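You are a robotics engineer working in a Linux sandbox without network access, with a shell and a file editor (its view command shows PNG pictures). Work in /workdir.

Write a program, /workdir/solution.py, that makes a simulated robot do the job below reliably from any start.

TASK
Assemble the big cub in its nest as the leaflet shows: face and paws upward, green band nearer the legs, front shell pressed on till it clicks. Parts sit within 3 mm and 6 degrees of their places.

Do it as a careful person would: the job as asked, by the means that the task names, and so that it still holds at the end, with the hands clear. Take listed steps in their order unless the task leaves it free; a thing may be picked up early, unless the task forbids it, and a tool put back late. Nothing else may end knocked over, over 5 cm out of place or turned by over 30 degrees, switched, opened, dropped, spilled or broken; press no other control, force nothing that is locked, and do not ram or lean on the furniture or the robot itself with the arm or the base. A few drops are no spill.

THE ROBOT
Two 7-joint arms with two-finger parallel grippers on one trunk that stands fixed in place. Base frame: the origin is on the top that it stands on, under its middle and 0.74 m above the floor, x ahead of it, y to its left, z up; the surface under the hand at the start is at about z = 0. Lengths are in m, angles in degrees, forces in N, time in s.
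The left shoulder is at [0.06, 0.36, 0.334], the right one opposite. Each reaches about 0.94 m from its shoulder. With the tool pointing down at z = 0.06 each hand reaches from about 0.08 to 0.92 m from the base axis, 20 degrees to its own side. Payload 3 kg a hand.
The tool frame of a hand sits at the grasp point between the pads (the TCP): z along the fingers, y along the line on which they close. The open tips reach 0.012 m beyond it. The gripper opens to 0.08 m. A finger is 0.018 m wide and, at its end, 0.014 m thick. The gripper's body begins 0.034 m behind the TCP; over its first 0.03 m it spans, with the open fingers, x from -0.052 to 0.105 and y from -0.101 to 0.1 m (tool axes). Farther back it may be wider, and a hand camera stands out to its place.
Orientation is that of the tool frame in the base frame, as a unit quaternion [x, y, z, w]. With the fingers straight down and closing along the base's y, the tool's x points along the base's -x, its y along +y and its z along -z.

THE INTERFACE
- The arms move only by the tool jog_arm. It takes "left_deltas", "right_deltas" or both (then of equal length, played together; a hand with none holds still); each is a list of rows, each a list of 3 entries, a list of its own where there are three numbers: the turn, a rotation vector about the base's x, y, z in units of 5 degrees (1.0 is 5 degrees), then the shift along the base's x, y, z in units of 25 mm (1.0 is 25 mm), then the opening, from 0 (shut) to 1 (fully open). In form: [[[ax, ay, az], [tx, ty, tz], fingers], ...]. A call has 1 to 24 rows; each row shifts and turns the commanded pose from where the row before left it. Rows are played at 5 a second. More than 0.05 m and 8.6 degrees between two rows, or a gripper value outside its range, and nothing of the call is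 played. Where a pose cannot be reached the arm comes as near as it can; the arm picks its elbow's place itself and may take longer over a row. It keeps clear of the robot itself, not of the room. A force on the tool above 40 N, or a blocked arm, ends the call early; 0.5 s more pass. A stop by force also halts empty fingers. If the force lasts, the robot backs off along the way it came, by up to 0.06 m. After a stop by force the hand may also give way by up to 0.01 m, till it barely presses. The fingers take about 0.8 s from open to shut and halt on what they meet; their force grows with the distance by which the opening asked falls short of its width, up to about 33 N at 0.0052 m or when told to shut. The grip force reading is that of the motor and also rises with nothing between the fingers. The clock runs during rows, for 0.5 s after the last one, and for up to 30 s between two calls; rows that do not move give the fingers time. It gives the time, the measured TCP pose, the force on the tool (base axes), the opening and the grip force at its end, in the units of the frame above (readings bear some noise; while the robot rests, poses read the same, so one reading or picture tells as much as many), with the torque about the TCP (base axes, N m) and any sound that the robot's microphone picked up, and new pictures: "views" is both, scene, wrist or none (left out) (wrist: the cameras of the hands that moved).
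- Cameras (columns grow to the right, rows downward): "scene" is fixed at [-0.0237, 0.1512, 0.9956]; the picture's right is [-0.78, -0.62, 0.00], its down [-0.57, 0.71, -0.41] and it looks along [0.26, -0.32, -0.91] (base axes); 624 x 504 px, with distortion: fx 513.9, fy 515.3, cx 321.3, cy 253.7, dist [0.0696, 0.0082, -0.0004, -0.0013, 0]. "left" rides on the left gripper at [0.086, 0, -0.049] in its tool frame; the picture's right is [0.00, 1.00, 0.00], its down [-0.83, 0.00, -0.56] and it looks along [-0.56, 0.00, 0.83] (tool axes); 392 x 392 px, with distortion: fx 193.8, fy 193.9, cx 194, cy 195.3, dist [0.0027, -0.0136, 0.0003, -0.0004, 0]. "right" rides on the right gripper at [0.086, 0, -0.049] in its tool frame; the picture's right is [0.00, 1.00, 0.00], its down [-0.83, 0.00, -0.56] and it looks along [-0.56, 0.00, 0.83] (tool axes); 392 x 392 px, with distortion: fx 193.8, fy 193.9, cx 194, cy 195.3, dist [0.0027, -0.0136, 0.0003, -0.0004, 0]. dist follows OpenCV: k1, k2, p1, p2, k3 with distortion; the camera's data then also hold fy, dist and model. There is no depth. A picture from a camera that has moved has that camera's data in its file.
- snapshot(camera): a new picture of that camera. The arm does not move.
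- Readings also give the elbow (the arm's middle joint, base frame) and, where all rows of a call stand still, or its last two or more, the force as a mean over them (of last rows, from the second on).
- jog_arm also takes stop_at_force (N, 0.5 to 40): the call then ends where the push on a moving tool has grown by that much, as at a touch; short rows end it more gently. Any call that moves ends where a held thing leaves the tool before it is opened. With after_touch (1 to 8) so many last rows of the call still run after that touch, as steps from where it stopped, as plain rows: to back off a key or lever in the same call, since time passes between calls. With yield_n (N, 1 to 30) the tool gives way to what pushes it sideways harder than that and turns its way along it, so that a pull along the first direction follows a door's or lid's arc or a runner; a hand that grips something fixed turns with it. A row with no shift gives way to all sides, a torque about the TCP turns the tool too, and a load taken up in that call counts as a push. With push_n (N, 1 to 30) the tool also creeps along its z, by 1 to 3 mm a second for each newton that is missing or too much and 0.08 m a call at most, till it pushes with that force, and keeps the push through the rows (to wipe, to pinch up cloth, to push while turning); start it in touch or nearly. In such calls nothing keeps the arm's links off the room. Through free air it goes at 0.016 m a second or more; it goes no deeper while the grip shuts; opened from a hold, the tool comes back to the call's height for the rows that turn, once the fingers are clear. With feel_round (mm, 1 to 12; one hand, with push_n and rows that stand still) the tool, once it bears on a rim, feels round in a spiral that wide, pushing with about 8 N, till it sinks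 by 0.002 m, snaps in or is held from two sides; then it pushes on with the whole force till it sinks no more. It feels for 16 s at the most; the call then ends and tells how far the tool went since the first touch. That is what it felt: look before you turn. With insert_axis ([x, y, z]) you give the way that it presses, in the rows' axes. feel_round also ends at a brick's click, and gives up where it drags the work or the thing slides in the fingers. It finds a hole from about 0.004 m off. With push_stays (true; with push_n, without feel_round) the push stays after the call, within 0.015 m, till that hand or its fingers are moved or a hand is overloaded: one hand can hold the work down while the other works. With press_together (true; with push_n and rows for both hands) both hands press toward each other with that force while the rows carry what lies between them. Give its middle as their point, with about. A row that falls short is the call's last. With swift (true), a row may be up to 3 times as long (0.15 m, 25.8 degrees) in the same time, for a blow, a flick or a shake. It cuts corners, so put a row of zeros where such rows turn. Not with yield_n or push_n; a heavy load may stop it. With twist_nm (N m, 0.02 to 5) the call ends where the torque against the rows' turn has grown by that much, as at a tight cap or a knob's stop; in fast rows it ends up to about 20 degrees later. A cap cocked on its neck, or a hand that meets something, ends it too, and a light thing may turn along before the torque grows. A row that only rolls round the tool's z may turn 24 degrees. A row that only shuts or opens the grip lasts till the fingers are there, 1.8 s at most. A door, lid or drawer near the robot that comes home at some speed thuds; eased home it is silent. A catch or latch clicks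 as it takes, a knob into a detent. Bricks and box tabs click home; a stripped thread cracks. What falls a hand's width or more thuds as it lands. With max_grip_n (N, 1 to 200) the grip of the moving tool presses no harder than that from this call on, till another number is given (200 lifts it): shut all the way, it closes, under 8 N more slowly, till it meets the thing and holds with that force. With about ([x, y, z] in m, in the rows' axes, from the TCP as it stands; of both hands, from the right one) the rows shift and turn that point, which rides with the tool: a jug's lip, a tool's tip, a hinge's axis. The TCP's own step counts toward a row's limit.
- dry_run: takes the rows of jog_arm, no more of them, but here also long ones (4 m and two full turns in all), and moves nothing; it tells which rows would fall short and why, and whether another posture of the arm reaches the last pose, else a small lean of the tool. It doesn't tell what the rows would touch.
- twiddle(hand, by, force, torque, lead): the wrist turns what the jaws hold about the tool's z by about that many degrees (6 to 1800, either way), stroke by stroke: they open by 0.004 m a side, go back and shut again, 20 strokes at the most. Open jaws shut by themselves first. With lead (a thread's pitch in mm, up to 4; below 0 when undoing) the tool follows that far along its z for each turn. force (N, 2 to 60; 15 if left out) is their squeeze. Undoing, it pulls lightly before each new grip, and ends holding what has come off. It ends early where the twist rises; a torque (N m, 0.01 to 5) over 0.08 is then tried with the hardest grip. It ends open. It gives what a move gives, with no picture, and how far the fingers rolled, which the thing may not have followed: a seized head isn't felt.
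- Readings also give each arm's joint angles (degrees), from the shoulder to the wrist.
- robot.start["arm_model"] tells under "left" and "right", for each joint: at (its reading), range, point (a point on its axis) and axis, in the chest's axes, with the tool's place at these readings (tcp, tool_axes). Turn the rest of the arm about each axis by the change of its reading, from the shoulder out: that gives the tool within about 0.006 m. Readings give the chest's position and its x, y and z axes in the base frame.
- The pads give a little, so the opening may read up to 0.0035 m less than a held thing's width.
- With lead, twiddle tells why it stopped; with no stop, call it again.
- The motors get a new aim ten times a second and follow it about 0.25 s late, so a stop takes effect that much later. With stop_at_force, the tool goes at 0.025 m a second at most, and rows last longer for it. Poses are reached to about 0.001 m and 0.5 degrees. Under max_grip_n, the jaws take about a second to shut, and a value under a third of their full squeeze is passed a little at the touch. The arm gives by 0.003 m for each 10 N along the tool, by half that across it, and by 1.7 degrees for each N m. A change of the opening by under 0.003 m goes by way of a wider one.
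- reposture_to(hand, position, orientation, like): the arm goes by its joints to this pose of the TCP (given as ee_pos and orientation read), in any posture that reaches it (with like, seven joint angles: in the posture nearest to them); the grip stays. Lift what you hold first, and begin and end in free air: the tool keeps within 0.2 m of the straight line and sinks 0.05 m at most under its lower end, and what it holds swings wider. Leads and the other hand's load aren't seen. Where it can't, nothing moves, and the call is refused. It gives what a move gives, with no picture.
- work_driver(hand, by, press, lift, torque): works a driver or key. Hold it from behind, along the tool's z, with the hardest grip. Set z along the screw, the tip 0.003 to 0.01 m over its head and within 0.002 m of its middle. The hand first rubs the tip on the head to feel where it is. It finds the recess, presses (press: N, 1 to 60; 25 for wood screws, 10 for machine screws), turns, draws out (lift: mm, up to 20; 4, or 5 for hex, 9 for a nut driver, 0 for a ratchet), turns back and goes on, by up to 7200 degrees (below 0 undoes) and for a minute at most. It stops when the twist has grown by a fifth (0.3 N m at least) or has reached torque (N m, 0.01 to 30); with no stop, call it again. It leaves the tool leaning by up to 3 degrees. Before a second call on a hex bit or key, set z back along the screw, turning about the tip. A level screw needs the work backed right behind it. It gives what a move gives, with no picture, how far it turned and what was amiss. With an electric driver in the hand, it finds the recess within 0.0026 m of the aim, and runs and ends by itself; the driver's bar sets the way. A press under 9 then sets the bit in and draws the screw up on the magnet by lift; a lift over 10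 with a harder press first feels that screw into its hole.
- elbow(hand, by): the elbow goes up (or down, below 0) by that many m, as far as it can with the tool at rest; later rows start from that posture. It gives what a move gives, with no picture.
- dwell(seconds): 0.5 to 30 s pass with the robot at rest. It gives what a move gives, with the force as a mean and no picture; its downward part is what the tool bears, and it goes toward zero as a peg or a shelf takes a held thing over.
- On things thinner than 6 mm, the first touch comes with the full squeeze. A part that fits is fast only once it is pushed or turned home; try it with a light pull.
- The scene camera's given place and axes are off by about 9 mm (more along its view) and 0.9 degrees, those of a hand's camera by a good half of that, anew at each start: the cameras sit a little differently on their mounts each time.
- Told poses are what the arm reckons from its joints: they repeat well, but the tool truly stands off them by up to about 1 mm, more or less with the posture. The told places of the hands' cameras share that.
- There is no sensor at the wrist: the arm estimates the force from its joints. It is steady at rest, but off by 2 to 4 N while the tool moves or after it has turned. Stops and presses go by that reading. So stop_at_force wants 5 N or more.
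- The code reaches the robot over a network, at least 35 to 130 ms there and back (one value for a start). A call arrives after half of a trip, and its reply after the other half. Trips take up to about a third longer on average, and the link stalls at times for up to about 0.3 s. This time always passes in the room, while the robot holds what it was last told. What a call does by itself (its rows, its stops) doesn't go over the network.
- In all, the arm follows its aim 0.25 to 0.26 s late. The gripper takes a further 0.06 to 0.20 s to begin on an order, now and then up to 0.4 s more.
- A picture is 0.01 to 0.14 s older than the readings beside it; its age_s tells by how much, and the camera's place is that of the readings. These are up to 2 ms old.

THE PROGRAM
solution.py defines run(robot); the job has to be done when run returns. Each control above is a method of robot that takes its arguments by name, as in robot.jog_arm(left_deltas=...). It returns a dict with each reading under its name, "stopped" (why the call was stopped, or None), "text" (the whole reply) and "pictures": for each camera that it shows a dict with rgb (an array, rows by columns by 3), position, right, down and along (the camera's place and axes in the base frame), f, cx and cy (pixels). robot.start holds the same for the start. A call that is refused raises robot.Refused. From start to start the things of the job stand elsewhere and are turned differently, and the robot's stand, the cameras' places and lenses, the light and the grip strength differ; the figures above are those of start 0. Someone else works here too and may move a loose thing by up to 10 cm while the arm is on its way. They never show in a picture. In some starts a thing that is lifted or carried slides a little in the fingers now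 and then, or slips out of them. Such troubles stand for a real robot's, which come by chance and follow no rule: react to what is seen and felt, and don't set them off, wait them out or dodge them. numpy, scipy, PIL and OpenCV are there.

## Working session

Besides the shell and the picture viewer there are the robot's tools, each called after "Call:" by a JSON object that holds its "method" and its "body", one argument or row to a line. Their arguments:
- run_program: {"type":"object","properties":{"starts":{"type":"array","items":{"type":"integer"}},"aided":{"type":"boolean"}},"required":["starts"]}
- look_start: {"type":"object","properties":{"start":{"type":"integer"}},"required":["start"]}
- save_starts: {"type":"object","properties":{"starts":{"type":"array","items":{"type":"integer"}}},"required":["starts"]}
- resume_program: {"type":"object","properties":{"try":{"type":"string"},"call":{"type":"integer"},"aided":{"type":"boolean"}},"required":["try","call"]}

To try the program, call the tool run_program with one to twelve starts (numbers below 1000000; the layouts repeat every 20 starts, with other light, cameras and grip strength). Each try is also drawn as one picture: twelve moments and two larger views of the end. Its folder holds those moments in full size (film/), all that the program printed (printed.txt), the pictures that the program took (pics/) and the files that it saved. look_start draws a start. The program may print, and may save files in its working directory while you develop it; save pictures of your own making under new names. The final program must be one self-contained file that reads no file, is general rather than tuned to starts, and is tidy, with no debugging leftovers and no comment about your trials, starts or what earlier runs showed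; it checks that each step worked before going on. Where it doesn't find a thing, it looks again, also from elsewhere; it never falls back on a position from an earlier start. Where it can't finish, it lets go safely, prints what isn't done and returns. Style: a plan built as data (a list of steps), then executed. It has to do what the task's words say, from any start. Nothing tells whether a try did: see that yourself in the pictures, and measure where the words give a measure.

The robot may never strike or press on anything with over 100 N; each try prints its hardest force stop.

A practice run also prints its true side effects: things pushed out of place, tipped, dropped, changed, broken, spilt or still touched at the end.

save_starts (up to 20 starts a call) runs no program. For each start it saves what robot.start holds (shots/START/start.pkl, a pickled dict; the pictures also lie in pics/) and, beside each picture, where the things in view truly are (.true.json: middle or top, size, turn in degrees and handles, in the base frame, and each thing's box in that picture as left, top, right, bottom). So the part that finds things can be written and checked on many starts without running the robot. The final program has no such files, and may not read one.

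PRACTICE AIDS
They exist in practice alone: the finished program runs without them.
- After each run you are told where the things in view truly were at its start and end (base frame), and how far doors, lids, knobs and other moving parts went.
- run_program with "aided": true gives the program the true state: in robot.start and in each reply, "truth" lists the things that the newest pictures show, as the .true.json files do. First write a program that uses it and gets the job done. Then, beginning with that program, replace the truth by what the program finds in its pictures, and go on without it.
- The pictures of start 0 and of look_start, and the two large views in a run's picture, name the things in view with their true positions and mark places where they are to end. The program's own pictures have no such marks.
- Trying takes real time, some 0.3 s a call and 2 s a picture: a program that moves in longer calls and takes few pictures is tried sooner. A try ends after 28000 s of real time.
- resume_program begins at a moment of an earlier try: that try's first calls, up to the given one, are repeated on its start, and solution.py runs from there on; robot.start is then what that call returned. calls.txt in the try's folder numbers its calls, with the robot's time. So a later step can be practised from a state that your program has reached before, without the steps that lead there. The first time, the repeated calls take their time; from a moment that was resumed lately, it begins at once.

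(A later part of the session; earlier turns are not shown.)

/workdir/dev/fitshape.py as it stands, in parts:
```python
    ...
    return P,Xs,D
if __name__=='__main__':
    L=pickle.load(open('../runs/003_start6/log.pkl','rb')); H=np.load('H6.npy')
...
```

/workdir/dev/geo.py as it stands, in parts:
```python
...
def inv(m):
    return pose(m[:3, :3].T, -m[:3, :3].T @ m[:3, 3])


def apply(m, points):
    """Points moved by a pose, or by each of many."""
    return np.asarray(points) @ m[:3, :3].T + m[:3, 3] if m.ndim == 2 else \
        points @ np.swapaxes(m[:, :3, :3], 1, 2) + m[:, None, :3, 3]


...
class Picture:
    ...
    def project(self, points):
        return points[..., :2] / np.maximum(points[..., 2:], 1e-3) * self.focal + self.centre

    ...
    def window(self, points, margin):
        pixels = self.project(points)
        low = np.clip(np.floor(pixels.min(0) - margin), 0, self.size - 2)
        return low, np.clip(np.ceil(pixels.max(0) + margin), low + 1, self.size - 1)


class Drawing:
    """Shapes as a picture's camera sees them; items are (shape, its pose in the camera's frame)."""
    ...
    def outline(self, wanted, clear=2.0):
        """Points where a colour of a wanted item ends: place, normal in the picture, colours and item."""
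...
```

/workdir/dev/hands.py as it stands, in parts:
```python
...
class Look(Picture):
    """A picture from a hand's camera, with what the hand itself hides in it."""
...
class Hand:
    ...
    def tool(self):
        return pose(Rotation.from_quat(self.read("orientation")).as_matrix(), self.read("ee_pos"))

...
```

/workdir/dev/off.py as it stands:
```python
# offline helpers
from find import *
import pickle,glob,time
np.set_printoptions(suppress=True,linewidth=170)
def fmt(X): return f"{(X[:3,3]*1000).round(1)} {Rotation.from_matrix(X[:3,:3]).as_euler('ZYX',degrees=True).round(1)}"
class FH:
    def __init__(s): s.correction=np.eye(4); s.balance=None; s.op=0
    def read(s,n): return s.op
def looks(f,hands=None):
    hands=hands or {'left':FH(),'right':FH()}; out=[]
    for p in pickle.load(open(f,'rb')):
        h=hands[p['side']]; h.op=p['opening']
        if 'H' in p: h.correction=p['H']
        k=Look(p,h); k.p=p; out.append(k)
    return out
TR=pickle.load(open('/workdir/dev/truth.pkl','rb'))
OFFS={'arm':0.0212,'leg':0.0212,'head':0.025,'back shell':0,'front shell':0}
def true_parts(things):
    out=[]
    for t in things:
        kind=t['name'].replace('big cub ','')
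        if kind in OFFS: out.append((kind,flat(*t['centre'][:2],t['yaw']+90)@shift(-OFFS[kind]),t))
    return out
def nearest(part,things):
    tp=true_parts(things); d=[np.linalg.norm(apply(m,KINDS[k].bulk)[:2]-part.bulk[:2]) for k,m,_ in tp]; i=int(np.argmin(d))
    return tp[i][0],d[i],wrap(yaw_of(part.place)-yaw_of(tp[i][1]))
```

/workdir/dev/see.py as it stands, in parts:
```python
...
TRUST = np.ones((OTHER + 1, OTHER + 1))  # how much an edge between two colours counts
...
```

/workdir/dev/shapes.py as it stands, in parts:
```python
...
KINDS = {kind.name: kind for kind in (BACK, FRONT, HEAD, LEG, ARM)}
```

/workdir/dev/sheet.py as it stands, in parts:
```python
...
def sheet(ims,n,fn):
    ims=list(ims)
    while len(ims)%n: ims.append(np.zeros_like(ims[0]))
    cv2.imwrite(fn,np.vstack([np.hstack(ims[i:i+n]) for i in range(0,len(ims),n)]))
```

```bash
cd /workdir && cat dev/job.py
```

```text
from find import *


# ---------------------------------------------------------------- the job

SEATS = {"back shell": (BACK, np.eye(4)), "front shell": (FRONT, shift(z=SHELL_RIM * MM))}  # in the back shell's frame
SEATS.update({name: (KINDS[name.split()[-1]], flat(x * MM, y * MM, yaw, 0.008)) for name, (x, y, yaw) in POSTS.items()})
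IN_POCKET = shift(z=POCKET_FLOOR * MM)

# Where a camera goes to look the table over: the hand, its eye and the point on the table that it looks at.
OUTLOOKS = [("left", (0.17, 0.12, 0.4), (0.31, 0.12)), ("right", (0.17, -0.1, 0.4), (0.31, -0.1)),
            ("right", (0.2, 0.16, 0.27), (0.1, 0.18)), ("left", (0.2, -0.14, 0.27), (0.1, -0.17)),
            ("right", (0.24, -0.17, 0.27), (0.35, -0.17)), ("left", (0.27, 0.27, 0.27), (0.35, 0.28)),
            ("right", (0.22, 0.02, 0.25), (0.3, 0.02)), ("left", (0.3, 0.36, 0.33), (0.35, 0.42)),
            ("right", (0.28, -0.33, 0.33), (0.3, -0.36)), ("right", (0.1, 0.14, 0.36), (-0.04, 0.14)),
            ("left", (0.1, -0.14, 0.36), (-0.04, -0.14))]
NEST_VIEWS = [(-0.08, 0.02, 0.17), (0.0, 0.1, 0.17), (0.02, -0.1, 0.17), (0.05, 0.0, 0.18), (-0.03, 0.0, 0.22),
              (-0.06, -0.09, 0.2), (-0.06, 0.09, 0.2)]  # eyes, from the nest's middle

GRIP_FORCE = 20  # N
HOVER = 0.035  # how far over a part the hand stops to look
CARRY = 0.026  # how far over its seat a part is brought


class Grasp:
    """A way to hold a part: the tool's pose in the part's frame."""

    def __init__(self, hand, frame, width, cost, key=None):
        self.hand, self.frame, self.width, self.cost, self.key = hand, frame, width, cost, key
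        self.opening = self.posture = None


def grasps_of(kind, hand):
    for number, (hold, width, cost) in enumerate(kind.holds):
        for about, lean in itertools.product((0, 180), (0, -12, 12, -25, 25, -40, 40)):
            a = np.radians(lean)
            frame = hold @ shift(z=TIP * (np.cos(a) - 1) + 0.009 * abs(np.sin(a))) @ turn("z", about) @ turn("y", lean)
            blind = 0 if kind in (BACK, FRONT) else about / 3
            yield Grasp(hand, frame @ DOWN, width, cost + blind + abs(lean), (hand.side, kind.name, number, about, lean))


class Job:
    def __init__(self, robot):
        self.room, readings = Room(), dict(robot.start)
        self.hands = {side: Hand(robot, side, readings, self.room) for side in ("left", "right")}
        self.hands["left"].other, self.hands["right"].other = self.hands["right"], self.hands["left"]
        self.nest = self.leaflet = None
        self.outlooks = []  # the first pictures of the table
        self.loose, self.fitted = [], {}  # the parts on the table, and those on their seats
        self.held = self.grasp = None
        self.last_seen = []  # where parts went missing
        self.failures = collections.Counter()  # of grasps
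        self.clicked = False

    # -- what is where

    def fixtures(self, without=None):
        return [(NEST, self.nest), (LEAFLET, self.leaflet @ turn("y", LEAFLET_LEAN)),
                *(part.item for part in self.fitted.values() if part is not without)]

    def floor_at(self, point):
        return NEST_TOP * MM * (box_gap(apply(inv(self.nest), point * (1, 1, 0)), *NEST_BOX) < 0)

    def update_room(self):
        self.room.clouds = {part: apply(part.place, part.kind.shape.cloud) for part in [*self.loose, *self.fitted.values()]}

    def seat(self, name, nest=None):
        nest = self.nest if nest is None else nest
        shell = nest @ IN_POCKET if name == "back shell" else nest @ inv(self.nest) @ self.fitted["back shell"].place
        return shell @ SEATS[name][1]

    def notice(self, look):
        """Brings the list of loose parts up to date with a picture, and gives those that it shows."""
        finder = Finder(look, self.fixtures(), self.floor_at)
        seen = finder.parts()
        for old in list(self.loose):
            same = [part for part in seen if np.linalg.norm(part.bulk - old.bulk) < 0.02]
            if same and old.doubt < 0.8 * same[0].doubt and np.linalg.norm(same[0].bulk - old.bulk) < 0.004:
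                seen.remove(same[0])
            elif same or look.read_at(cv2.erode(finder.bare.astype(np.uint8), np.ones((5, 5))), old.bulk):
                self.loose.remove(old)
                self.last_seen += [] if same else [old.bulk]
        self.loose += seen
        self.update_room()
        return seen

    def missing(self):
        wanted = collections.Counter(kind for name, (kind, _) in SEATS.items() if name not in self.fitted)
        return wanted - collections.Counter(part.kind for part in self.loose)

    def search(self):
        """Looks from ever more places till every part is accounted for."""
        near = [(side, (x + dx, y, 0.24), (x, y)) for x, y, _ in self.last_seen[-1:] for dx in (-0.04, 0.06)
                for side in sorted(self.hands, key=lambda s: self.hands[s].parked)]
        for side, eye, target in near + OUTLOOKS:
            if not self.missing():
                break
            with contextlib.suppress(Trouble):
                self.notice(self.hands[side].gaze(eye, (*target, 0)))
        self.last_seen = []

    # -- the first steps

    def draw_back(self):
        for hand in self.hands.values():
            if hand.tool[0, 3] > 0.32:
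                hand.glide(shift(-0.02, 0, 0.03) @ hand.aim)
                hand.glide(shift(0.3, hand.aim[1, 3], 0.42) @ DOWN, step=0.025)
        if any(hand.tool[0, 3] > 0.32 for hand in self.hands.values()):
            raise Trouble("the hands did not come back from the leaflet")

    def find_fixtures(self):
        self.outlooks = []
        for side, eye, target in OUTLOOKS:
            with contextlib.suppress(Trouble):
                self.outlooks.append(self.hands[side].gaze(eye, (*target, 0), opening=0))
                nest = find_nest(self.outlooks[-1])
                self.nest = self.nest if nest is None else level(nest)
            if len(self.outlooks) > 1 and self.nest is not None and self.set_fixtures():
                return
        raise Trouble("found no nest or no leaflet")

    def set_fixtures(self):
        self.leaflet = find_leaflet(self.outlooks)
        if self.leaflet is not None:
            self.room.set_leaflet(self.leaflet @ shift(-0.003), 0.215)
            self.room.boxes["nest"] = (self.nest, *NEST_BOX)
            self.room.boxes["nest's lugs"] = (self.nest, (-0.013, -0.098, -1), (0.013, 0.098, 0.007))
        return self.leaflet is not None

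    def calibrate_camera(self, side):
        hand, sightings, middle = self.hands[side], [], self.nest[:3, 3]
        for offset in NEST_VIEWS:
            with contextlib.suppress(Trouble):
                look = hand.gaze(middle + offset, middle + (0.03, 0, 0), opening=FULL_OPENING)
                place = find_nest(look)
                sightings += [] if place is None else [(look, place)]
            if len(sightings) == 4:
                self.nest = calibrate(hand, sightings)
                return
        raise Trouble(f"the {side} camera did not see the nest from enough sides")

    def find_parts(self):
        if not self.set_fixtures():
            raise Trouble("found no leaflet")
        for look in self.outlooks:
            self.notice(look)
        self.search()
        if self.missing():
            print("not found yet:", ", ".join(kind.name for kind in self.missing()))
        self.room.boxes.pop("parts not seen yet", None)

    # -- choosing grasps

    def usable(self, grasps, place, heights, without, spare=0.0):
        """Copies of those grasps that can reach a part at this place, with opening, posture and cost."""
        gap, no_load, found = self.room.survey(without), np.zeros((0, 3)), []
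        for hand in self.hands.values():
            chains, copies = [], []
            for grasp in (g for g in grasps if g.hand is hand):
                chain = np.array([shift(z=h) @ place @ grasp.frame for h in heights])
                for play, cost in ((0.014, 0), (0.009, 15), (0.005, 40)):
                    slack = hand.tool_slack(gap, chain, grasp.width + play, no_load, spare).min()
                    if slack > 0:
                        copies.append(copy.copy(grasp))
                        copies[-1].opening, copies[-1].cost = grasp.width + play, grasp.cost + cost
                        chains.append(chain)
                        break
            for grasp, posture, cost in zip(copies, *hand.postures_for(chains) if chains else ((), ())):
                grasp.posture, grasp.cost = posture, grasp.cost + cost
                found += [grasp] if np.isfinite(cost) else []
        return sorted(found, key=lambda g: g.cost)

    def choose(self, name):
        """The loose part for a seat and the grasp to take it by."""
        kind = SEATS[name][0]
        grasps = [grasp for hand in self.hands.values() for grasp in grasps_of(kind, hand)]
        for grasp in grasps:
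            grasp.cost += 70 * self.failures[grasp.key]
        seated = {g.key: g for g in self.usable(grasps, self.seat(name), (CARRY, 0), ())}
        options = []
        for part in (p for p in self.loose if p.kind is kind):
            for grasp in self.usable(grasps, part.place, (HOVER, 0), [part]):
                options.append((grasp.cost + (seated[grasp.key].cost if grasp.key in seated else 600), part, grasp))
        if not options:
            raise Trouble(f"found no {kind.name} that a hand can take")
        return min(options, key=lambda option: option[0])[1:]

    # -- taking a part

    def fetch(self, name):
        self.search()
        part, grasp = self.choose(name)
        hand, kind = grasp.hand, part.kind
        self.failures[grasp.key] += 1
        hand.other.park()
        hand.glide(opening=grasp.opening)
        hand.travel(shift(z=HOVER) @ part.place @ grasp.frame, grasp.posture)
        hand.glide(opening=grasp.width + 0.03, rest=1)
        before = part
        self.notice(hand.look())
        part = min(self.loose, key=lambda p: np.linalg.norm(p.bulk - before.bulk), default=None)
        if part is None or part.kind is not kind or not alike(part, before.place, 0.012, 15):
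            self.failures[grasp.key] -= 1
            raise Trouble(f"the {kind.name} is not as it was last seen")
        aim = part.place @ grasp.frame
        if hand.glide(shift(z=0.02) @ aim, opening=grasp.opening) or hand.glide(aim, step=0.004, stop_at_force=8):
            raise Trouble(f"the fingers met something on their way to the {kind.name}")
        look = hand.look()
        fit = Fit(look, kind.shape, part.place, spreads(2, 2, 0.5, 2, 2, 3), self.fixtures(), 5, shift(*kind.bulk))
        if fit.match < 0.45 or not alike(part, fit.place, 0.004, 8):
            raise Trouble(f"the {kind.name} is not between the fingers")
        hand.glide(opening=0, max_grip_n=GRIP_FORCE, rest=2)
        self.loose.remove(part)
        self.update_room()
        grasp.frame = inv(fit.place) @ look.tool
        self.held, self.grasp = part, grasp
        self.check_grip()
        hand.glide(shift(z=HOVER) @ hand.aim, step=0.008, rest=1)
        self.gauge(hand.look(), settling=True)
        self.failures[grasp.key] -= 1

    def check_grip(self):
        if abs(self.grasp.hand.read("opening") - self.grasp.width + 0.001) > 0.004:
            raise Trouble(f"the {self.held.kind.name} is not in the fingers")

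    def gauge(self, look, settling=False):
        """Measures how the held part sits in the fingers."""
        self.check_grip()
        part, grasp = self.held, self.grasp
        guess = look.tool @ inv(grasp.frame)
        spread = spreads(1, 1, 1, 2, 2, 2) if settling else spreads(0.4, 0.2, 0.4, 0.3, 1, 0.3)
        fit = Fit(look, part.kind.shape, guess, spread, self.fixtures(), 4 if settling else 2.5, grasp.frame)
        if fit.match < 0.35:
            raise Trouble(f"cannot see how the {part.kind.name} sits in the fingers")
        part.place, grasp.frame = fit.place, inv(fit.place) @ look.tool
        grasp.hand.load = apply(inv(grasp.frame), part.kind.shape.sketch)

    # -- putting it in

    def locate_seat(self, name, look):
        """Where a seat is in this picture."""
        others = [self.held.item] if self.held else []
        nest = Fit(look, NEST, self.nest, spreads(1, 1, 1, 0.2, 0.2, 0.5), self.fixtures()[1:] + others, 4).place
        if name == "back shell":
            return self.seat(name, nest)
        shell = self.fitted["back shell"]
        fit = Fit(look, BACK.shape, self.seat(name, nest) @ inv(SEATS[name][1]), spreads(0.4, 0.4, 0.1, 0.1, 0.1, 0.5),
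                  self.fixtures(shell) + others, 2.5)
        return fit.place @ SEATS[name][1]

    def deliver(self, name):
        part, grasp, hand = self.held, self.grasp, self.grasp.hand
        reach = self.usable([grasp], self.seat(name), (CARRY, 0), (), -0.0015) if part.kind is SEATS[name][0] else []
        if not reach:
            return self.set_aside(name)
        self.failures[grasp.key] += 1
        hand.travel(shift(z=CARRY) @ self.seat(name) @ grasp.frame, reach[0].posture)
        hand.glide(rest=1)
        for height in (0.016, 0.009, None):
            look = hand.look()
            self.gauge(look)
            seat = self.locate_seat(name, look)
            if height is not None:
                hand.glide(seat @ shift(z=height) @ inv(part.place) @ hand.aim, step=0.004, rest=2, stop_at_force=10)
        self.lower(seat @ shift(z=0.009) @ inv(part.place) @ hand.aim, 0.009, name == "front shell")
        look = hand.look()
        self.gauge(look, settling=True)
        if not alike(part, seat, 0.0035, 7):
            raise Trouble(f"the {part.kind.name} does not go down onto its seat")
        self.release(reach[0].opening)
        self.fitted[name] = part
        part.place = self.seat(name)
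        hand.glide(shift(z=HOVER) @ hand.aim, step=0.008, rest=1)
        self.inspect(hand.look())
        self.failures[grasp.key] -= name in self.fitted

    def lower(self, top, depth, press):
        """Lowers the held part till it bears, or presses it home."""
        hand = self.grasp.hand
        hand.glide(top, rest=2)
        idle = hand.read("ft_force")[2]
        for down in np.r_[depth - 0.006, depth - 0.003, depth + np.arange(-1, 12 if press else 2) * MM]:
            hand.glide(shift(z=-down) @ top, step=0.004, rest=2)
            self.check_grip()
            self.clicked |= press and "snap" in hand.heard
            if hand.read("ft_force")[2] - idle > (4 if not press else 8 if self.clicked else 25):
                break

    def release(self, opening):
        hand = self.grasp.hand
        hand.glide(opening=opening, rest=2)
        hand.load, self.held, self.grasp = hand.load[:0], None, None

    def inspect(self, look):
        """Checks in a picture that the parts put in so far are on their seats."""
        nest = Fit(look, NEST, self.nest, spreads(1, 1, 1, 0.2, 0.2, 0.5), self.fixtures()[1:], 4).place
        onto = nest @ inv(self.nest)
        for name, part in list(self.fitted.items()):
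            spread = spreads(0.7, 0.7, 0.3, 0.5, 0.5, 2) if part.kind is BACK else spreads(0.7, 0.7, 1, 2, 2, 3)
            fit = Fit(look, part.kind.shape, onto @ part.place, spread, self.fixtures(part), 5)
            if fit.seen < 60:
                continue
            part.place = inv(onto) @ fit.place
            if part.kind is BACK and fit.match > 0.4:
                part.place = level(part.place, POCKET_FLOOR * MM)
            if fit.match < 0.4 or not alike(part, self.seat(name), 0.0025, 5):
                print(f"the {name} is off its seat")
                del self.fitted[name]
                self.last_seen.append(part.bulk)
                break
        self.update_room()

    def set_aside(self, name):
        raise Trouble("cannot set aside")

    def fit(self, name):
        """Puts a part on its seat, after any earlier one that has come off again."""
        order = [step[1] for step in PLAN if step[-1] in SEATS]
        while True:
            empty = [seat for seat in order[:order.index(name) + 1] if seat not in self.fitted]
            if not empty:
                return
            if self.held is None:
                self.fetch(empty[0])
            self.deliver(empty[0])
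            if empty[0] not in self.fitted:
                raise Trouble(f"the {empty[0]} did not stay on its seat")

    def press_home(self):
        if not self.clicked:
            raise Trouble("no click")

    def stand_clear(self):
        for hand in self.hands.values():
            hand.park()

    def recover(self):
        """After trouble: lets go of nothing but air, and brings the hands up."""
        if self.held is not None and self.grasp.hand.read("opening") < 0.004:
            self.last_seen.append(self.grasp.hand.tool[:3, 3])
            self.release(0.03)
        for hand in self.hands.values():
            hand.aim = hand.tool
            if hand.aim[2, 3] < 0.075:
                hand.glide(shift(z=HOVER) @ hand.aim, step=0.008)


def alike(part, place, distance, degrees):
    return (np.linalg.norm(part.bulk - apply(place, part.kind.bulk)) < distance
            and angle_of(inv(place) @ part.place) < degrees)


PLAN = [(Job.draw_back,), (Job.find_fixtures,), (Job.calibrate_camera, "right"), (Job.calibrate_camera, "left"),
        (Job.find_parts,), (Job.fit, "back shell"), (Job.fit, "left leg"), (Job.fit, "right leg"),
        (Job.fit, "left arm"), (Job.fit, "right arm"), (Job.fit, "head"), (Job.fit, "front shell"),
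        (Job.press_home,), (Job.stand_clear,)]
TRIES = 6


def run(robot):
    job = Job(robot)
    for number, (action, *arguments) in enumerate(PLAN):
        for _ in range(TRIES):
            try:
                action(job, *arguments)
                break
            except Trouble as trouble:
                print(trouble)
                with contextlib.suppress(Trouble):
                    job.recover()
        else:
            print("not done:", ", ".join(" ".join([a.__name__.replace("_", " "), *rest]) for a, *rest in PLAN[number:]))
            return
    print("the cub is assembled")
```

```bash
cd /workdir && ls runs/016_start10 start0/pics && grep -v "^ *[0-9.]* c[0-9]*  *\(rep\|jog\) " runs/016_start10/out.txt | cut -c1-220 | sed -n 1,140p
```

```text
runs/016_start10:
calls.txt
film
film.png
log.pkl
out.txt
pics
printed.txt
solution.py

start0/pics:
000_left.json
000_left.png
000_right.json
000_right.png
000_scene.json
000_scene.png
  12.5 c9 look 0 find_fixtures/gaze left
  12.5 c9    fit find_nest nest [291.5 -20.    6.8] [ 0.  -0.2 -0.3] moved [-3.5  1.   6.8] [ 0.  -0.2 -0.3] m 0.95 seen 244
  20.6 c15 look 1 find_fixtures/gaze right
  20.6 c15    fit find_nest nest [286.8 -24.5   7.7] [-0.2  0.2 -0.2] moved [-2.2 -0.5  7.7] [-0.2  0.2 -0.2] m 0.96 seen 244
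  26.9 c19 look 2 calibrate_camera/gaze right
  26.9 c19    fit find_nest nest [286.1 -21.5   6.9] [-0.2  0.2 -0.3] moved [-5.9 -0.5  6.9] [-0.2  0.2 -0.3] m 0.98 seen 553
  31.5 c23 look 3 calibrate_camera/gaze right
  31.5 c23    fit find_nest nest [289.5 -18.    8.2] [-0.1  0.2 -0.5] moved [0.5 6.  8.2] [-0.1  0.2 -0.5] m 0.98 seen 537
  36.0 c26 look 4 calibrate_camera/gaze right
  36.0 c26    fit find_nest nest [290.7 -25.2   5.6] [-0.   0.2 -0.5] moved [-1.3 -4.2  5.6] [-0.   0.2 -0.5] m 0.98 seen 525
  39.8 c29 look 5 calibrate_camera/gaze right
  39.8 c29    fit find_nest nest [291.1 -22.    7.8] [ 0.1  0.2 -0.4] moved [ 2.1 -1.   7.8] [ 0.1  0.2 -0.4] m 0.98 seen 618
  50.8 c36 look 6 calibrate_camera/gaze left
  50.8 c36    fit find_nest nest [289.7 -19.5   4.7] [ 0.  -0.3 -0.2] moved [-2.3  1.5  4.7] [ 0.  -0.3 -0.2] m 0.98 seen 552
  54.9 c39 look 7 calibrate_camera/gaze left
  54.9 c39    fit find_nest nest [291.8 -17.7   3.7] [ 0.2 -0.2 -0.3] moved [-0.2  3.3  3.7] [ 0.2 -0.2 -0.3] m 0.98 seen 522
  60.7 c43 look 8 calibrate_camera/gaze left
  60.7 c43    fit find_nest nest [291.9 -22.1   4. ] [ 0.  -0.2 -0.1] moved [-0.1 -1.1  4. ] [ 0.  -0.2 -0.1] m 0.98 seen 519
  64.6 c46 look 9 calibrate_camera/gaze left
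  64.6 c46    fit find_nest nest [293.2 -20.    3.9] [ 0.2 -0.3 -0.1] moved [1.2 1.  3.9] [ 0.2 -0.3 -0.1] m 0.98 seen 612
  64.6 c46    notice 0 [('back shell', '[282.1 165.   -0. ] [155.7  -0.2  -0.1]', np.float64(4.8)), ('front shell', '[404.2 113.2  -0. ] [-167.    -0.9   -0.6]', np.float64(3.5)), ('head', '[389.5 195.3   0.3] [172.    0
  64.6 c46    notice 1 [('back shell', '[280.7 165.2   0. ] [ 1.7 -0.1  1.2]', np.float64(2.6)), ('front shell', '[402.6 113.1  -0. ] [-167.5   -0.8   -0.1]', np.float64(3.0)), ('head', '[388.5 195.6   0. ] [172.4   0.1 
  64.6 c46 === choose back shell [280.7 165.2   0. ] [ 1.7 -0.1  1.2] ('right', 'back shell', 0, 0, 0) 3 0.0638
  84.8 c54 look 10 fit/fetch right
  84.8 c54    notice 10 [('back shell', '[279.9 165.8  -0.5] [ 1.6 -0.1  0. ]', np.float64(0.7)), ('head', '[386.9 196.2  -0.6] [172.5  -0.3  -0.1]', np.float64(1.1))] missing []
  89.8 c57 look 11 fit/fetch right
  89.8 c57    fit fetch back shell [279.9 165.8  -0.8] [ 1.4 -0.1  0. ] moved [-0.1 -0.  -0.3] [-0.2  0.1 -0. ] m 0.84 seen 515
  93.6 c60 look 12 fit/fetch right
  93.6 c60    truth [([0.281, 0.166, 0.049], -89.0, 0)]
  93.6 c60    fit gauge back shell [280.2 166.1  34. ] [-2.   0.   0.2] moved [ 0.1  0.6 -0.2] [-3.4  0.1  0.2] m 0.63 seen 333
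  93.6 c60    grasp [-1.8  0.4 24.7] [ 3.8  0.  -0.3]
  96.6 c63 look 13 fit/deliver right
  96.6 c63    truth [([0.292, -0.019, 0.051], -87.0, 0)]
  96.6 c63    fit gauge back shell [291.6 -19.7  36.5] [-0.2  0.1  0.2] moved [-0.1  0.   0. ] [-0.2  0.   0.1] m 0.57 seen 312
  96.6 c63    grasp [-1.7  0.4 24.7] [ 4.  -0.  -0.4]
  96.6 c63    fit locate_seat nest [289.9 -20.1  -0.2] [ 0.1 -0.  -0. ] moved [-1.1  0.3 -0.2] [-0.1 -0.  -0. ] m 0.98 seen 485
  98.7 c65 look 14 fit/deliver right
  98.7 c65    truth [([0.291, -0.019, 0.04], -86.0, 0)]
  98.7 c65    fit gauge back shell [289.7 -19.2  25.9] [ 0.2 -0.4  0.2] moved [-0.   0.1  0. ] [-0.1 -0.1  0.2] m 0.62 seen 402
  98.7 c65    grasp [-1.7  0.4 24.7] [ 4.2  0.1 -0.6]
  98.7 c65    fit locate_seat nest [289.8 -19.6  -0.5] [ 0.1 -0.   0. ] moved [-1.2  0.8 -0.5] [-0. -0.  0.] m 0.98 seen 446
 101.0 c67 look 15 fit/deliver right
 101.0 c67    truth [([0.29, -0.02, 0.033], -86.0, 1)]
 101.0 c67    fit gauge back shell [289.4 -20.2  18.1] [ 0.5  0.3 -0. ] moved [-0.  0.  0.] [0.3 0.  0. ] m 0.65 seen 338
 101.0 c67    grasp [-1.7  0.4 24.6] [ 3.8  0.1 -0.6]
 101.0 c67    fit locate_seat nest [289.8 -19.8  -0.8] [ 0.1 -0.1  0. ] moved [-1.2  0.6 -0.8] [-0.  -0.1  0. ] m 0.97 seen 430
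 109.0 c74 look 16 fit/deliver right
 109.0 c74    truth [([0.29, -0.02, 0.024], -87.0, 1)]
 109.0 c74    fit gauge back shell [289.6 -19.6   9.4] [ 2.6 -0.3 -0.6] moved [0.2 0.1 0. ] [ 2.7 -0.2 -0.4] m 0.70 seen 215
 109.0 c74    grasp [-1.7  0.2 24.7] [ 1.1  0.2 -0.2]
 112.5 c77 look 17 fit/deliver right
 112.5 c77    fit inspect nest [289.7 -19.7  -0.3] [ 0.1 -0.1 -0. ] moved [-1.2  0.7 -0.3] [-0.1 -0.1 -0. ] m 0.98 seen 631
 112.5 c77    fit inspect back shell [289.4 -19.5   9.8] [ 3.3 -0.1  0. ] moved [-0.3  0.2  0.1] [ 3.2 -0.   0. ] m 0.94 seen 248
 112.5 c77 === choose left leg [ 418.9 -211.6    0. ] [102.7   0.1  -0.5] ('right', 'leg', 0, 0, 0) 2 0.0337
 123.9 c81 look 18 fit/fetch right
 123.9 c81    notice 18 [('leg', '[ 336.3 -208.5    0.1] [135.3  -0.1   0.1]', np.float64(0.7)), ('leg', '[ 373.8 -243.3   -0.3] [-160.2    0.4   -0.4]', np.float64(0.5))] missing []
 123.9 c81 ## the leg is not as it was last seen
 126.7 c82 === choose left leg [ 373.8 -243.3   -0.3] [-160.2    0.4   -0.4] ('left', 'leg', 0, 0, 0) 4 0.0337
 143.3 c91 look 19 fit/fetch left
 143.3 c91    notice 19 [('leg', '[ 337.3 -210.8    0.7] [135.8   0.9  -0.3]', np.float64(0.7))] missing []
 147.7 c94 look 20 fit/fetch left
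 147.7 c94    fit fetch leg [ 374.2 -245.1   -0. ] [-160.1    0.4    0. ] moved [0.2 1.8 0.3] [ 0.1 -0.   0.4] m 0.90 seen 320
 151.4 c97 look 21 fit/fetch left
 151.4 c97    truth [([0.354, -0.25, 0.049], 110.0, 0)]
 151.4 c97    fit gauge leg [ 373.7 -243.9   35. ] [-160.    -0.1    0.1] moved [ 0.5 -1.  -0.6] [ 0.1 -0.5  0.1] m 0.84 seen 171
 151.4 c97    grasp [29.4 -0.1 14. ] [ 0.1  0.4 -0.4]
 156.0 c101 look 22 fit/deliver left
 156.0 c101    truth [([0.256, -0.002, 0.058], 63.0, 0)]
 156.0 c101    fit gauge leg [275.1 -11.8  43.8] [153.5   0.    0.1] moved [-0.3  0.1  0.2] [-0.2  0.2  0.1] m 0.89 seen 118
 156.0 c101    grasp [29.7 -0.  13.9] [ 0.2  0.2 -0.5]
 156.0 c101    fit locate_seat nest [289.4 -20.   -0.3] [ 0.1 -0.  -0. ] moved [-1.6  0.4 -0.3] [ 0. -0. -0.] m 0.98 seen 907
 156.0 c101    fit locate_seat back shell [289.6 -19.9   9.7] [3.6 0.  0.1] moved [ 0.6 -0.1  0. ] [0.2 0.1 0.1] m 0.89 seen 474
 158.6 c103 look 23 fit/deliver left
 158.6 c103    truth [([0.254, -0.002, 0.048], 63.0, 0)]
 158.6 c103    fit gauge leg [272.8 -11.9  34.2] [153.5  -0.1   0.1] moved [-0.  0. -0.] [-0.  -0.1  0. ] m 0.88 seen 115
 158.6 c103    grasp [29.8 -0.  13.9] [ 0.2  0.3 -0.6]
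 158.6 c103    fit locate_seat nest [289.4 -20.1  -0.4] [ 0.1 -0.  -0.1] moved [-1.5  0.3 -0.4] [ 0.  -0.  -0.1] m 0.99 seen 935
 158.6 c103    fit locate_seat back shell [289.7 -20.    9.6] [3.5 0.1 0. ] moved [ 0.6 -0.1  0. ] [0.2 0.1 0.1] m 0.89 seen 514
 161.1 c105 look 24 fit/deliver left
 161.1 c105    truth [([0.255, -0.001, 0.04], 63.0, 0)]
 161.1 c105    fit gauge leg [273.7 -11.   25.9] [153.6  -0.2   0.1] moved [ 0.1 -0.1 -0.1] [ 0.1 -0.1 -0. ] m 0.74 seen 73
 161.1 c105    grasp [29.7 -0.  13.9] [ 0.1  0.4 -0.5]
 161.1 c105    fit locate_seat nest [289.4 -20.   -0.6] [ 0.1 -0.  -0.1] moved [-1.5  0.5 -0.6] [ 0.  -0.  -0.1] m 0.76 seen 955
 161.1 c105    fit locate_seat back shell [289.5 -19.7   9.4] [3.3 0.1 0.1] moved [ 0.5  0.  -0. ] [-0.   0.1  0.1] m 0.91 seen 552
 169.3 c112 look 25 fit/deliver left
 169.3 c112    truth [([0.255, -0.001, 0.031], 63.0, 0)]
 169.3 c112    fit gauge leg [273.4 -11.5  17.7] [152.7  -0.2  -0.6] moved [0.1 0.  0. ] [-0.4 -0.  -0.7] m 0.72 seen 40
 169.3 c112    grasp [29.6 -0.  13.9] [0.5 0.5 0.1]
 172.7 c115 look 26 fit/deliver left
 172.7 c115    fit inspect nest [289.3 -19.9  -0.3] [ 0.2  0.  -0. ] moved [-1.6  0.6 -0.3] [ 0.  0. -0.] m 0.98 seen 839
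 172.7 c115    fit inspect back shell [289.5 -19.5   9.8] [3.3 0.3 0.4] moved [0.5 0.1 0.1] [-0.   0.2  0.5] m 0.96 seen 439
 172.7 c115    fit inspect leg [273.2 -11.5  17.9] [152.5   0.   -0.2] moved [-0.5  0.2  0.2] [-0.9  0.  -0.2] m 0.84 seen 149
 172.7 c115 === choose right leg [ 337.3 -210.8    0.7] [135.8   0.9  -0.3] ('left', 'leg', 0, 0, 0) 1 0.0337
 179.9 c119 look 27 fit/fetch left
 179.9 c119    notice 27 [('leg', '[ 336.2 -209.5    0.6] [135.4   0.8  -0.1]', np.float64(0.7))] missing []
 183.5 c122 look 28 fit/fetch left
 183.5 c122    fit fetch leg [ 336.2 -209.8    0.3] [135.2   0.4  -0.2] moved [-0.3  0.2 -0.3] [-0.1 -0.5 -0.1] m 0.92 seen 320
 187.3 c125 look 29 fit/fetch left
 187.3 c125    truth [([0.321, -0.194, 0.049], 45.0, 0)]
 187.3 c125    fit gauge leg [ 336.5 -209.7   35.4] [135.3   0.4  -0.2] moved [-0.   0.4  0.1] [ 0.1  0.1 -0. ] m 0.91 seen 172
 187.3 c125    grasp [30.2  0.  14.6] [ 0.3  0.2 -0.1]
 191.1 c128 look 30 fit/deliver left
 191.1 c128    truth [([0.258, -0.042, 0.057], 123.0, 1), ([0.255, -0.001, 0.032], 63.0, 0)]
 191.1 c128    fit gauge leg [276.6 -30.9  43.6] [-146.7   -0.2    0.2] moved [ 0.1 -0.1 -0.1] [ 0.1 -0.1 -0. ] m 0.80 seen 133
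 191.1 c128    grasp [30.1 -0.  14.7] [ 0.2  0.3 -0.1]
 191.1 c128    fit locate_seat nest [289.6 -21.   -0.2] [ 0.2 -0.  -0. ] moved [-1.3 -0.6 -0.2] [ 0. -0. -0.] m 0.98 seen 832
 191.1 c128    fit locate_seat back shell [289.9 -20.6   9.8] [ 3.  0. -0.] moved [0.1 0.1 0. ] [-0.3  0.1 -0. ] m 0.93 seen 455
 193.8 c130 look 31 fit/deliver left
 193.8 c130    truth [([0.257, -0.042, 0.048], 123.0, 0), ([0.255, -0.001, 0.032], 63.0, 0)]
 193.8 c130    fit gauge leg [274.6 -31.   33.9] [-146.8    0.1   -0.1] moved [ 0.1  0.  -0.1] [-0.  -0.2  0. ] m 0.82 seen 108
 193.8 c130    grasp [30.1 -0.  14.6] [ 0.2  0.5 -0.1]
 193.8 c130    fit locate_seat nest [289.5 -20.8  -0.4] [ 0.1 -0.1 -0. ] moved [-1.5 -0.4 -0.4] [ 0.  -0.1 -0. ] m 0.98 seen 785
 193.8 c130    fit locate_seat back shell [289.7 -20.4   9.6] [ 3.1  0.  -0.1] moved [0.1 0.  0. ] [-0.2  0.1 -0.1] m 0.94 seen 495
 196.6 c132 look 32 fit/deliver left
 196.6 c132    truth [([0.257, -0.042, 0.041], 123.0, 1), ([0.255, -0.001, 0.032], 63.0, 0)]
 196.6 c132    fit gauge leg [274.5 -31.1  26.8] [-146.8   -0.5    0.1] moved [ 0.1  0.  -0.1] [-0.  -0.1  0. ] m 0.79 seen 82
 196.6 c132    grasp [30.  -0.  14.7] [ 0.3  0.6 -0.1]
 196.6 c132    fit locate_seat nest [289.6 -21.1  -0.3] [ 0.1 -0.   0. ] moved [-1.4 -0.6 -0.3] [-0. -0.  0.] m 0.97 seen 789
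 196.6 c132    fit locate_seat back shell [289.8 -20.8   9.7] [ 3.5  0.  -0. ] moved [-0.  -0.1  0. ] [ 0.2  0.1 -0. ] m 0.91 seen 522
 205.1 c139 look 33 fit/deliver left
 205.1 c139    truth [([0.257, -0.042, 0.032], 123.0, 0), ([0.255, -0.001, 0.032], 63.0, 0)]
 205.1 c139    fit gauge leg [274.4 -31.4  17.7] [-146.9   -0.2   -0.2] moved [ 0.1 -0.1  0.1] [-0.1 -0.1  0.1] m 0.60 seen 35
 205.1 c139    grasp [29.9  0.1 14.6] [ 0.4  0.7 -0.2]
 208.5 c142 look 34 fit/deliver left
 208.5 c142    fit inspect nest [289.5 -21.   -0.3] [ 0.2 -0.1 -0. ] moved [-1.5 -0.6 -0.3] [ 0.  -0.1 -0. ] m 0.98 seen 784
 208.5 c142    fit inspect back shell [289.6 -20.8   9.8] [ 3.4  0.2 -0.2] moved [-0.  -0.2  0.2] [ 0.1  0.3 -0.2] m 0.90 seen 426
 208.5 c142    fit inspect leg [273.4 -12.5  17.7] [152.6  -0.4   0. ] moved [ 0.  -0.1 -0.1] [ 0.1 -0.5  0.3] m 0.87 seen 147
 208.5 c142    fit inspect leg [274.6 -31.4  18.2] [-146.7    0.5    0.1] moved [0.2 0.3 0.5] [-0.1  0.4  0. ] m 0.87 seen 141
 208.5 c142 === choose left arm [ 264.7 -170.     0.1] [-171.1    0.4    0.7] ('left', 'arm', 0, 0, 0) 1 0.0308
 217.6 c147 look 35 fit/fetch left
 217.6 c147    notice 35 [('arm', '[ 264.1 -170.3   -0.4] [-171.3   -0.6   -1.7]', np.float64(0.7))] missing []
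 220.9 c150 look 36 fit/fetch left
 220.9 c150    fit fetch arm [ 263.9 -170.    -1. ] [-171.4   -1.5   -2.4] moved [ 0.2 -0.3 -0.7] [-0.1 -0.8 -0.7] m 0.92 seen 291
 224.8 c153 look 37 fit/fetch left
 224.8 c153    truth [([0.244, -0.173, 0.044], 101.0, 11)]
 224.8 c153    fit gauge arm [ 263.7 -170.5   34.9] [-168.8   -0.3    5.7] moved [-0.1  0.4  0.9] [2.7 1.1 8.2] m 0.78 seen 178
 224.8 c153    grasp [29.6  0.9 14.3] [-2.2 -0.8 -7.6]
 230.0 c157 look 38 fit/deliver left
 230.0 c157    truth [([0.305, 0.014, 0.053], -16.0, 5)]
 230.0 c157    fit gauge arm [299.4  -6.3  43.4] [73.7  0.1  0.1] moved [ 0.1 -0.1 -0. ] [0.2 0.1 0.2] m 0.79 seen 131
```

View /workdir/start0/pics/000_scene.png

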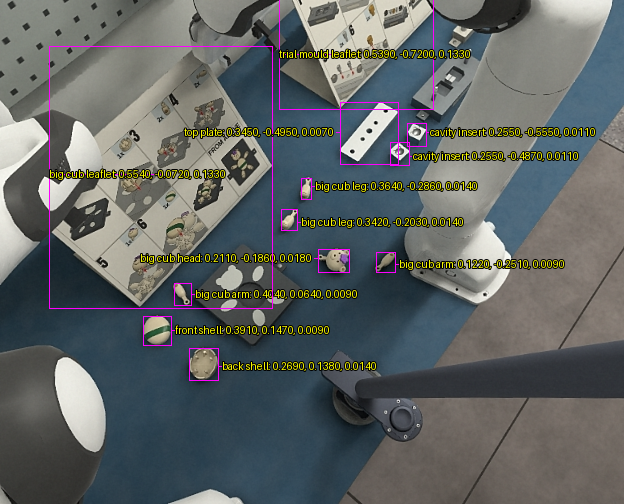

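```bash
cd /workdir && grep -v "^ *[0-9.]* c[0-9]*  *\(rep\|jog\) " runs/016_start10/out.txt | grep -v "nest \[\|locate_seat" | cut -c1-150 | sed -n '112,215p'
```

```text
 230.0 c157    fit gauge arm [299.4  -6.3  43.4] [73.7  0.1  0.1] moved [ 0.1 -0.1 -0. ] [0.2 0.1 0.2] m 0.79 seen 131
 230.0 c157    grasp [29.5  1.  14.4] [-2.4 -0.9 -7.8]
 233.0 c159 look 39 fit/deliver left
 233.0 c159    truth [([0.304, 0.014, 0.044], -17.0, 5)]
 233.0 c159    fit gauge arm [298.6  -5.8  34.1] [73.3  0.   0.2] moved [ 0.1 -0.  -0.1] [ 0.1 -0.   0.1] m 0.80 seen 113
 233.0 c159    grasp [29.5  1.  14.4] [-2.4 -0.8 -7.9]
 236.0 c161 look 40 fit/deliver left
 236.0 c161    truth [([0.305, 0.014, 0.035], -17.0, 4)]
 236.0 c161    fit gauge arm [299.4  -5.2  25.9] [73.7 -0.  -0.2] moved [ 0.1 -0.  -0.1] [-0.  -0.1  0.1] m 0.78 seen 83
 236.0 c161    grasp [29.4  1.  14.4] [-2.4 -0.8 -8. ]
 244.9 c168 look 41 fit/deliver left
 244.9 c168    truth [([0.304, 0.014, 0.028], -17.0, 5)]
 244.9 c168    fit gauge arm [297.7  -4.8  18.2] [72.7  0.2  2. ] moved [ 0.3  0.9 -0.1] [-0.9  0.1  2. ] m 0.62 seen 59
 244.9 c168    grasp [29.1  1.1 14.5] [ -1.4  -0.9 -10. ]
 248.7 c171 look 42 fit/deliver left
 248.7 c171    fit inspect back shell [290.2 -19.6   9.8] [ 4.4 -0.2 -0. ] moved [-0.6 -0.   0.2] [ 1.  -0.2  0. ] m 0.92 seen 414
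 248.7 c171    fit inspect leg [274.2 -11.2  17.5] [152.8  -0.6  -0.3] moved [ 0.3  0.2 -0.1] [ 0.3 -0.1 -0.3] m 0.94 seen 224
 248.7 c171    fit inspect leg [275.6 -30.4  17.8] [-146.7   -0.2   -0.1] moved [ 0.3  0.1 -0.3] [ 0.1 -0.6 -0.2] m 0.97 seen 410
 248.7 c171    fit inspect arm [297.9  -5.5  17.6] [74.2 -0.1 -1.7] moved [-0.3  1.   0. ] [ 0.9 -0.1 -1.6] m 0.89 seen 95
 248.7 c171 === choose right arm [115.  -80.6  -0.2] [94.2 -0.3 -0.1] ('left', 'arm', 0, 0, -12) 68 0.0308
 256.2 c174 ## the robot refused reposture_to: it found no way there; nothing moved
 256.2 c174 === choose right arm [115.  -80.6  -0.2] [94.2 -0.3 -0.1] ('left', 'arm', 0, 0, -25) 62 0.0308
 260.7 c178 look 43 fit/fetch left
 260.7 c178    notice 43 [] missing []
 263.8 c181 look 44 fit/fetch left
 263.8 c181    fit fetch arm [115.1 -80.8  -1. ] [95.  -1.6 -2. ] moved [-0.1 -0.1 -0.8] [ 0.8 -1.2 -1.9] m 0.93 seen 180
 267.5 c184 look 45 fit/fetch left
 267.5 c184    truth [([0.114, -0.06, 0.043], 5.0, 3)]
 267.5 c184    fit gauge arm [115.9 -81.2  33.8] [98.3  0.2 -3.1] moved [-0.2 -0.8  0.2] [ 3.3  1.7 -1. ] m 0.79 seen 103
 267.5 c184    grasp [30.4 -2.3 18. ] [ -5.5 -25.1   3.4]
 274.8 c188 look 46 fit/deliver left
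 274.8 c188    truth [([0.308, -0.052, 0.053], -159.0, 1)]
 274.8 c188    fit gauge arm [300.8 -32.7  43.6] [-65.6   0.1   0.1] moved [-0.1 -0.  -0.1] [0.1 0.1 0. ] m 0.77 seen 103
 274.8 c188    grasp [30.5 -2.3 18.1] [ -5.5 -25.1   3.4]
 277.7 c190 look 47 fit/deliver left
 277.7 c190    truth [([0.308, -0.053, 0.044], -159.0, 1)]
 277.7 c190    fit gauge arm [300.5 -33.5  34.3] [-65.6  -0.2   0.1] moved [-0.  0. -0.] [-0.  -0.3  0. ] m 0.69 seen 91
 277.7 c190    grasp [30.6 -2.3 18. ] [ -5.5 -24.9   3.3]
 281.0 c192 look 48 fit/deliver left
 281.0 c192    truth [([0.307, -0.053, 0.036], -159.0, 1)]
 281.0 c192    fit gauge arm [300.3 -33.8  26.1] [-65.6  -0.5   0.1] moved [ 0.1 -0.  -0. ] [-0.  -0.4  0. ] m 0.68 seen 62
 281.0 c192    grasp [30.6 -2.3 17.8] [ -5.4 -24.5   3.3]
 290.0 c199 look 49 fit/deliver left
 290.0 c199    truth [([0.308, -0.053, 0.027], -159.0, 1)]
 290.0 c199    fit gauge arm [300.  -34.5  17.5] [-67.9  -1.   -1.4] moved [ 0.3 -0.2  0.3] [-2.3 -0.8 -1.1] m 0.69 seen 26
 290.0 c199    grasp [30.6 -1.2 17.1] [ -3.6 -23.6   4.4]
 293.5 c202 look 50 fit/deliver left
 293.5 c202    fit inspect back shell [290.4 -21.5  10.3] [2.6 0.1 0.2] moved [ 0.2 -0.3  0. ] [-1.8  0.1  0.3] m 0.85 seen 465
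 293.5 c202    fit inspect leg [273.7 -13.   17.4] [150.1  -3.4  -1.8] moved [ 0.3  0.3 -0.7] [-2.8 -2.8 -1.6] m 0.86 seen 125
 293.5 c202    fit inspect leg [275.5 -32.1  18. ] [-146.6   -0.7    0.8] moved [-0.  -0.  -0.5] [ 0.1 -0.4  0.8] m 0.77 seen 159
 293.5 c202    fit inspect arm [298.4  -7.7  18. ] [76.2 -0.7  0.2] moved [-0.3 -0.6 -0.2] [ 1.9 -0.7  1.8] m 0.95 seen 269
 293.5 c202    fit inspect arm [300.1 -34.1  18.3] [-68.8  -0.    0.4] moved [ 0.  -0.1  0.1] [-3.2  0.   0.4] m 0.80 seen 81
 293.5 c202 === choose head [386.9 196.2  -0.6] [172.5  -0.3  -0.1] ('left', 'head', 0, 0, 0) 3 0.061200000000000004
 304.0 c207 look 51 fit/fetch left
 304.0 c207    notice 51 [] missing []
 310.6 c210 look 52 fit/fetch left
 310.6 c210    fit fetch head [389.4 195.9  -0.4] [172.7   0.3   0. ] moved [-2.6 -0.1  0.1] [0.2 0.5 0.1] m 0.77 seen 485
 314.4 c213 look 53 fit/fetch left
 314.4 c213    truth [([0.364, 0.199, 0.053], 83.0, 0)]
 314.4 c213    fit gauge head [389.  195.6  34.7] [172.7   0.    0.2] moved [ 0.2  0.4 -0.3] [-0.  -0.3  0.2] m 0.73 seen 385
 314.4 c213    grasp [34.9 -0.  19.1] [-0.3 -0.2 -0.1]
 322.4 c217 look 54 fit/deliver left
 322.4 c217    truth [([0.335, -0.018, 0.062], -87.0, 0)]
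 322.4 c217    fit gauge head [309.3 -19.8  43.6] [2.6 0.2 0. ] moved [-0.2  0.   0.2] [0.  0.2 0.1] m 0.63 seen 158
 322.4 c217    grasp [35.  -0.  19.1] [-0.3 -0.5 -0.2]
 325.5 c219 look 55 fit/deliver left
 325.5 c219    truth [([0.336, -0.019, 0.052], -87.0, 0)]
 325.5 c219    fit gauge head [310.  -19.9  34.5] [2.7 0.4 0.1] moved [-0.2 -0.   0.2] [0.1 0.2 0.1] m 0.58 seen 147
 325.5 c219    grasp [35.1 -0.  19. ] [-0.4 -0.7 -0.3]
 328.2 c221 look 56 fit/deliver left
 328.2 c221    truth [([0.335, -0.019, 0.045], -87.0, 1)]
 328.2 c221    fit gauge head [309.6 -20.1  26.6] [ 2.7 -0.4  0.5] moved [-0.   0.1 -0.1] [-0.  -0.1  0.2] m 0.59 seen 131
 328.2 c221    grasp [35.2 -0.  19. ] [-0.4 -0.5 -0.4]
 337.1 c228 look 57 fit/deliver left
 337.1 c228    truth [([0.336, -0.019, 0.036], -87.0, 1)]
 337.1 c228    fit gauge head [311.9 -20.1  16.4] [ 2.7 -1.4 -0. ] moved [ 1.1 -0.2 -1. ] [ 0.  -1.2 -0.1] m 0.46 seen 97
 337.1 c228    grasp [34.5  0.2 19.3] [-0.4  0.7 -0.3]
 340.7 c231 look 58 fit/deliver left
 340.7 c231    fit inspect back shell [291.8 -20.5  10. ] [ 1.2 -0.4 -0. ] moved [ 1.  -0.1  0.2] [-1.3 -0.5 -0. ] m 0.88 seen 355
 340.7 c231    fit inspect leg [275.1 -11.5  17.2] [153.6  -2.2  -0.1] moved [-0.5 -0.9  0.2] [3.6 1.2 2. ] m 0.92 seen 182
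 340.7 c231    fit inspect leg [276.  -30.7  18.1] [-147.3   -1.4   -1.6] moved [-0.1 -0.3  0.5] [-0.7 -0.7 -2.3] m 0.92 seen 143
 340.7 c231    fit inspect arm [300.   -6.9  17.4] [77.6 -0.7  0.3] moved [-0.  -1.1 -0.2] [1.5 0.1 0. ] m 0.93 seen 203
 340.7 c231 ## the left arm is off its seat
 347.9 c235 look 59 search/gaze left
 347.9 c235    notice 59 [('front shell', '[402.9 113.3   0. ] [-166.7   -0.6   -0.8]', np.float64(1.6))] missing ['arm']
 359.9 c242 look 60 search/gaze right
 359.9 c242    notice 60 [('front shell', '[402.2 113.8   0. ] [-167.6   -0.4   -0.1]', np.float64(1.5))] missing ['arm']
 370.9 c249 look 61 search/gaze left
 370.9 c249    notice 61 [('front shell', '[403.  112.1   0.2] [-167.8   -0.    -1. ]', np.float64(1.4)), ('arm', '[299.2  -7.4  17.9] [76.4 -0.2 -0.1
 370.9 c249 === choose left arm [299.2  -7.4  17.9] [76.4 -0.2 -0.1] ('right', 'arm', 0, 0, 0) 2 0.0308
 385.1 c257 look 62 fit/fetch right
 385.1 c257    notice 62 [('arm', '[298.6  -6.7  18.1] [77.1  0.5  0.2]', np.float64(1.4))] missing []
 388.7 c260 look 63 fit/fetch right
 388.7 c260    fit fetch arm [298.5  -5.4  16.5] [77.  -1.1  0.6] moved [ 1.2  0.3 -1.6] [-0.1 -1.6  0.5] m 0.81 seen 134
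 392.5 c263 look 64 fit/fetch right
 392.5 c263    truth [([0.304, 0.014, 0.062], -13.0, 0)]
 392.5 c263    fit gauge arm [298.9  -5.6  51.6] [76.6 -0.3  0.9] moved [-0.7 -0.3  0.4] [-0.4  0.8  0.2] m 0.88 seen 158
 392.5 c263    grasp [30.3  0.2 15.7] [ 0.5  0.8 -0.8]
 394.7 c266 look 65 fit/deliver right
 394.7 c266    truth [([0.308, 0.014, 0.054], -19.0, 0)]
 394.7 c266    fit gauge arm [300.7  -5.6  44.2] [71.6 -0.1  0.1] moved [-0.1 -0.   0.1] [0.  0.1 0. ] m 0.85 seen 143
 394.7 c266    grasp [30.4  0.2 15.7] [ 0.4  0.7 -0.8]
 398.0 c268 look 66 fit/deliver right
 398.0 c268    truth [([0.306, 0.013, 0.043], -19.0, 0)]
```

```bash
cd /workdir/dev && cat > view.py <<'EOF'
# python3 view.py RUN n1 n2 ...  -> /tmp/v.png : crops round the TCP with the outline of the held part as believed
from off import *
import sys
def overlay(k,items,centre,r,size=420,draw=True):
    view=inv(k.eye); c=apply(view,centre); uv=k.project(c); h=r*k.focal[0]/c[2]; s=size/(2*h)
    M=np.array([[-s,0,size/2+s*uv[0]],[0,-s,size/2+s*uv[1]]])
    im=cv2.warpAffine(np.clip(k.rgb[:,:,::-1],0,255).astype(np.uint8),M,(size,size),flags=cv2.INTER_CUBIC)
    if items and draw:
        its=[(sh,view@m) for sh,m in [*items,*k.fingers]]
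        for i in range(len(items)):
            try: e=Drawing(k,its,k.window(apply(its[i][1],its[i][0].points),8),3).outline([i],1.5)
            except Exception as ex: continue
            for p,a,b in zip(k.project(e['place']),e['inner'],e['outer']):
                q=M@np.r_[p,1]; cv2.circle(im,(int(round(q[0])),int(round(q[1]))),1,(0,0,255) if TRUST[a,b]>0 else (255,0,0),-1)
    return im
def items_of(k):
    p=k.p; it=[]
    if p['held']: it.append((KINDS[p['held'][0]].shape,k.tool@inv(p['held'][1])))
    for n,m in p['fitted'].items(): it.append((KINDS[n.split()[-1] if n.split()[-1] in KINDS else n].shape,m))
    it+=[(KINDS[n].shape,m) for n,m in p['loose']]
    return it
def getlook(run,n,L=None):
    L=L or pickle.load(open(f'/workdir/runs/{run}/log.pkl','rb')); p=L[n]
    h=FH(); h.op=p['opening']; h.correction=p['H']
    first=[q for q in L if q['side']==p['side']][0]; h.op=first['opening']; Look(first,h); h.op=p['opening']
    k=Look(p,h); k.p=p; return k
if __name__=='__main__':
    from sheet import sheet
    run=sys.argv[1]; L=pickle.load(open(f'/workdir/runs/{run}/log.pkl','rb')); ims=[]
    for a in sys.argv[2:]:
        raw=a.endswith('r'); wide=a.endswith('w'); n=int(a.rstrip('rw')); k=getlook(run,n,L)
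        im=overlay(k,items_of(k),apply(k.tool,(0,0,0.012)),0.12 if wide else 0.055,draw=not (raw or wide))
        cv2.putText(im,f"{n} {k.p['tag']}",(4,14),0,0.45,(0,255,255),1); ims.append(im)
    sheet(ims,min(len(ims),3),'/tmp/v.png')
EOF
python3 view.py 016_start10 11r 12r 12 36r 37r 37
```

```text
(no output)
```

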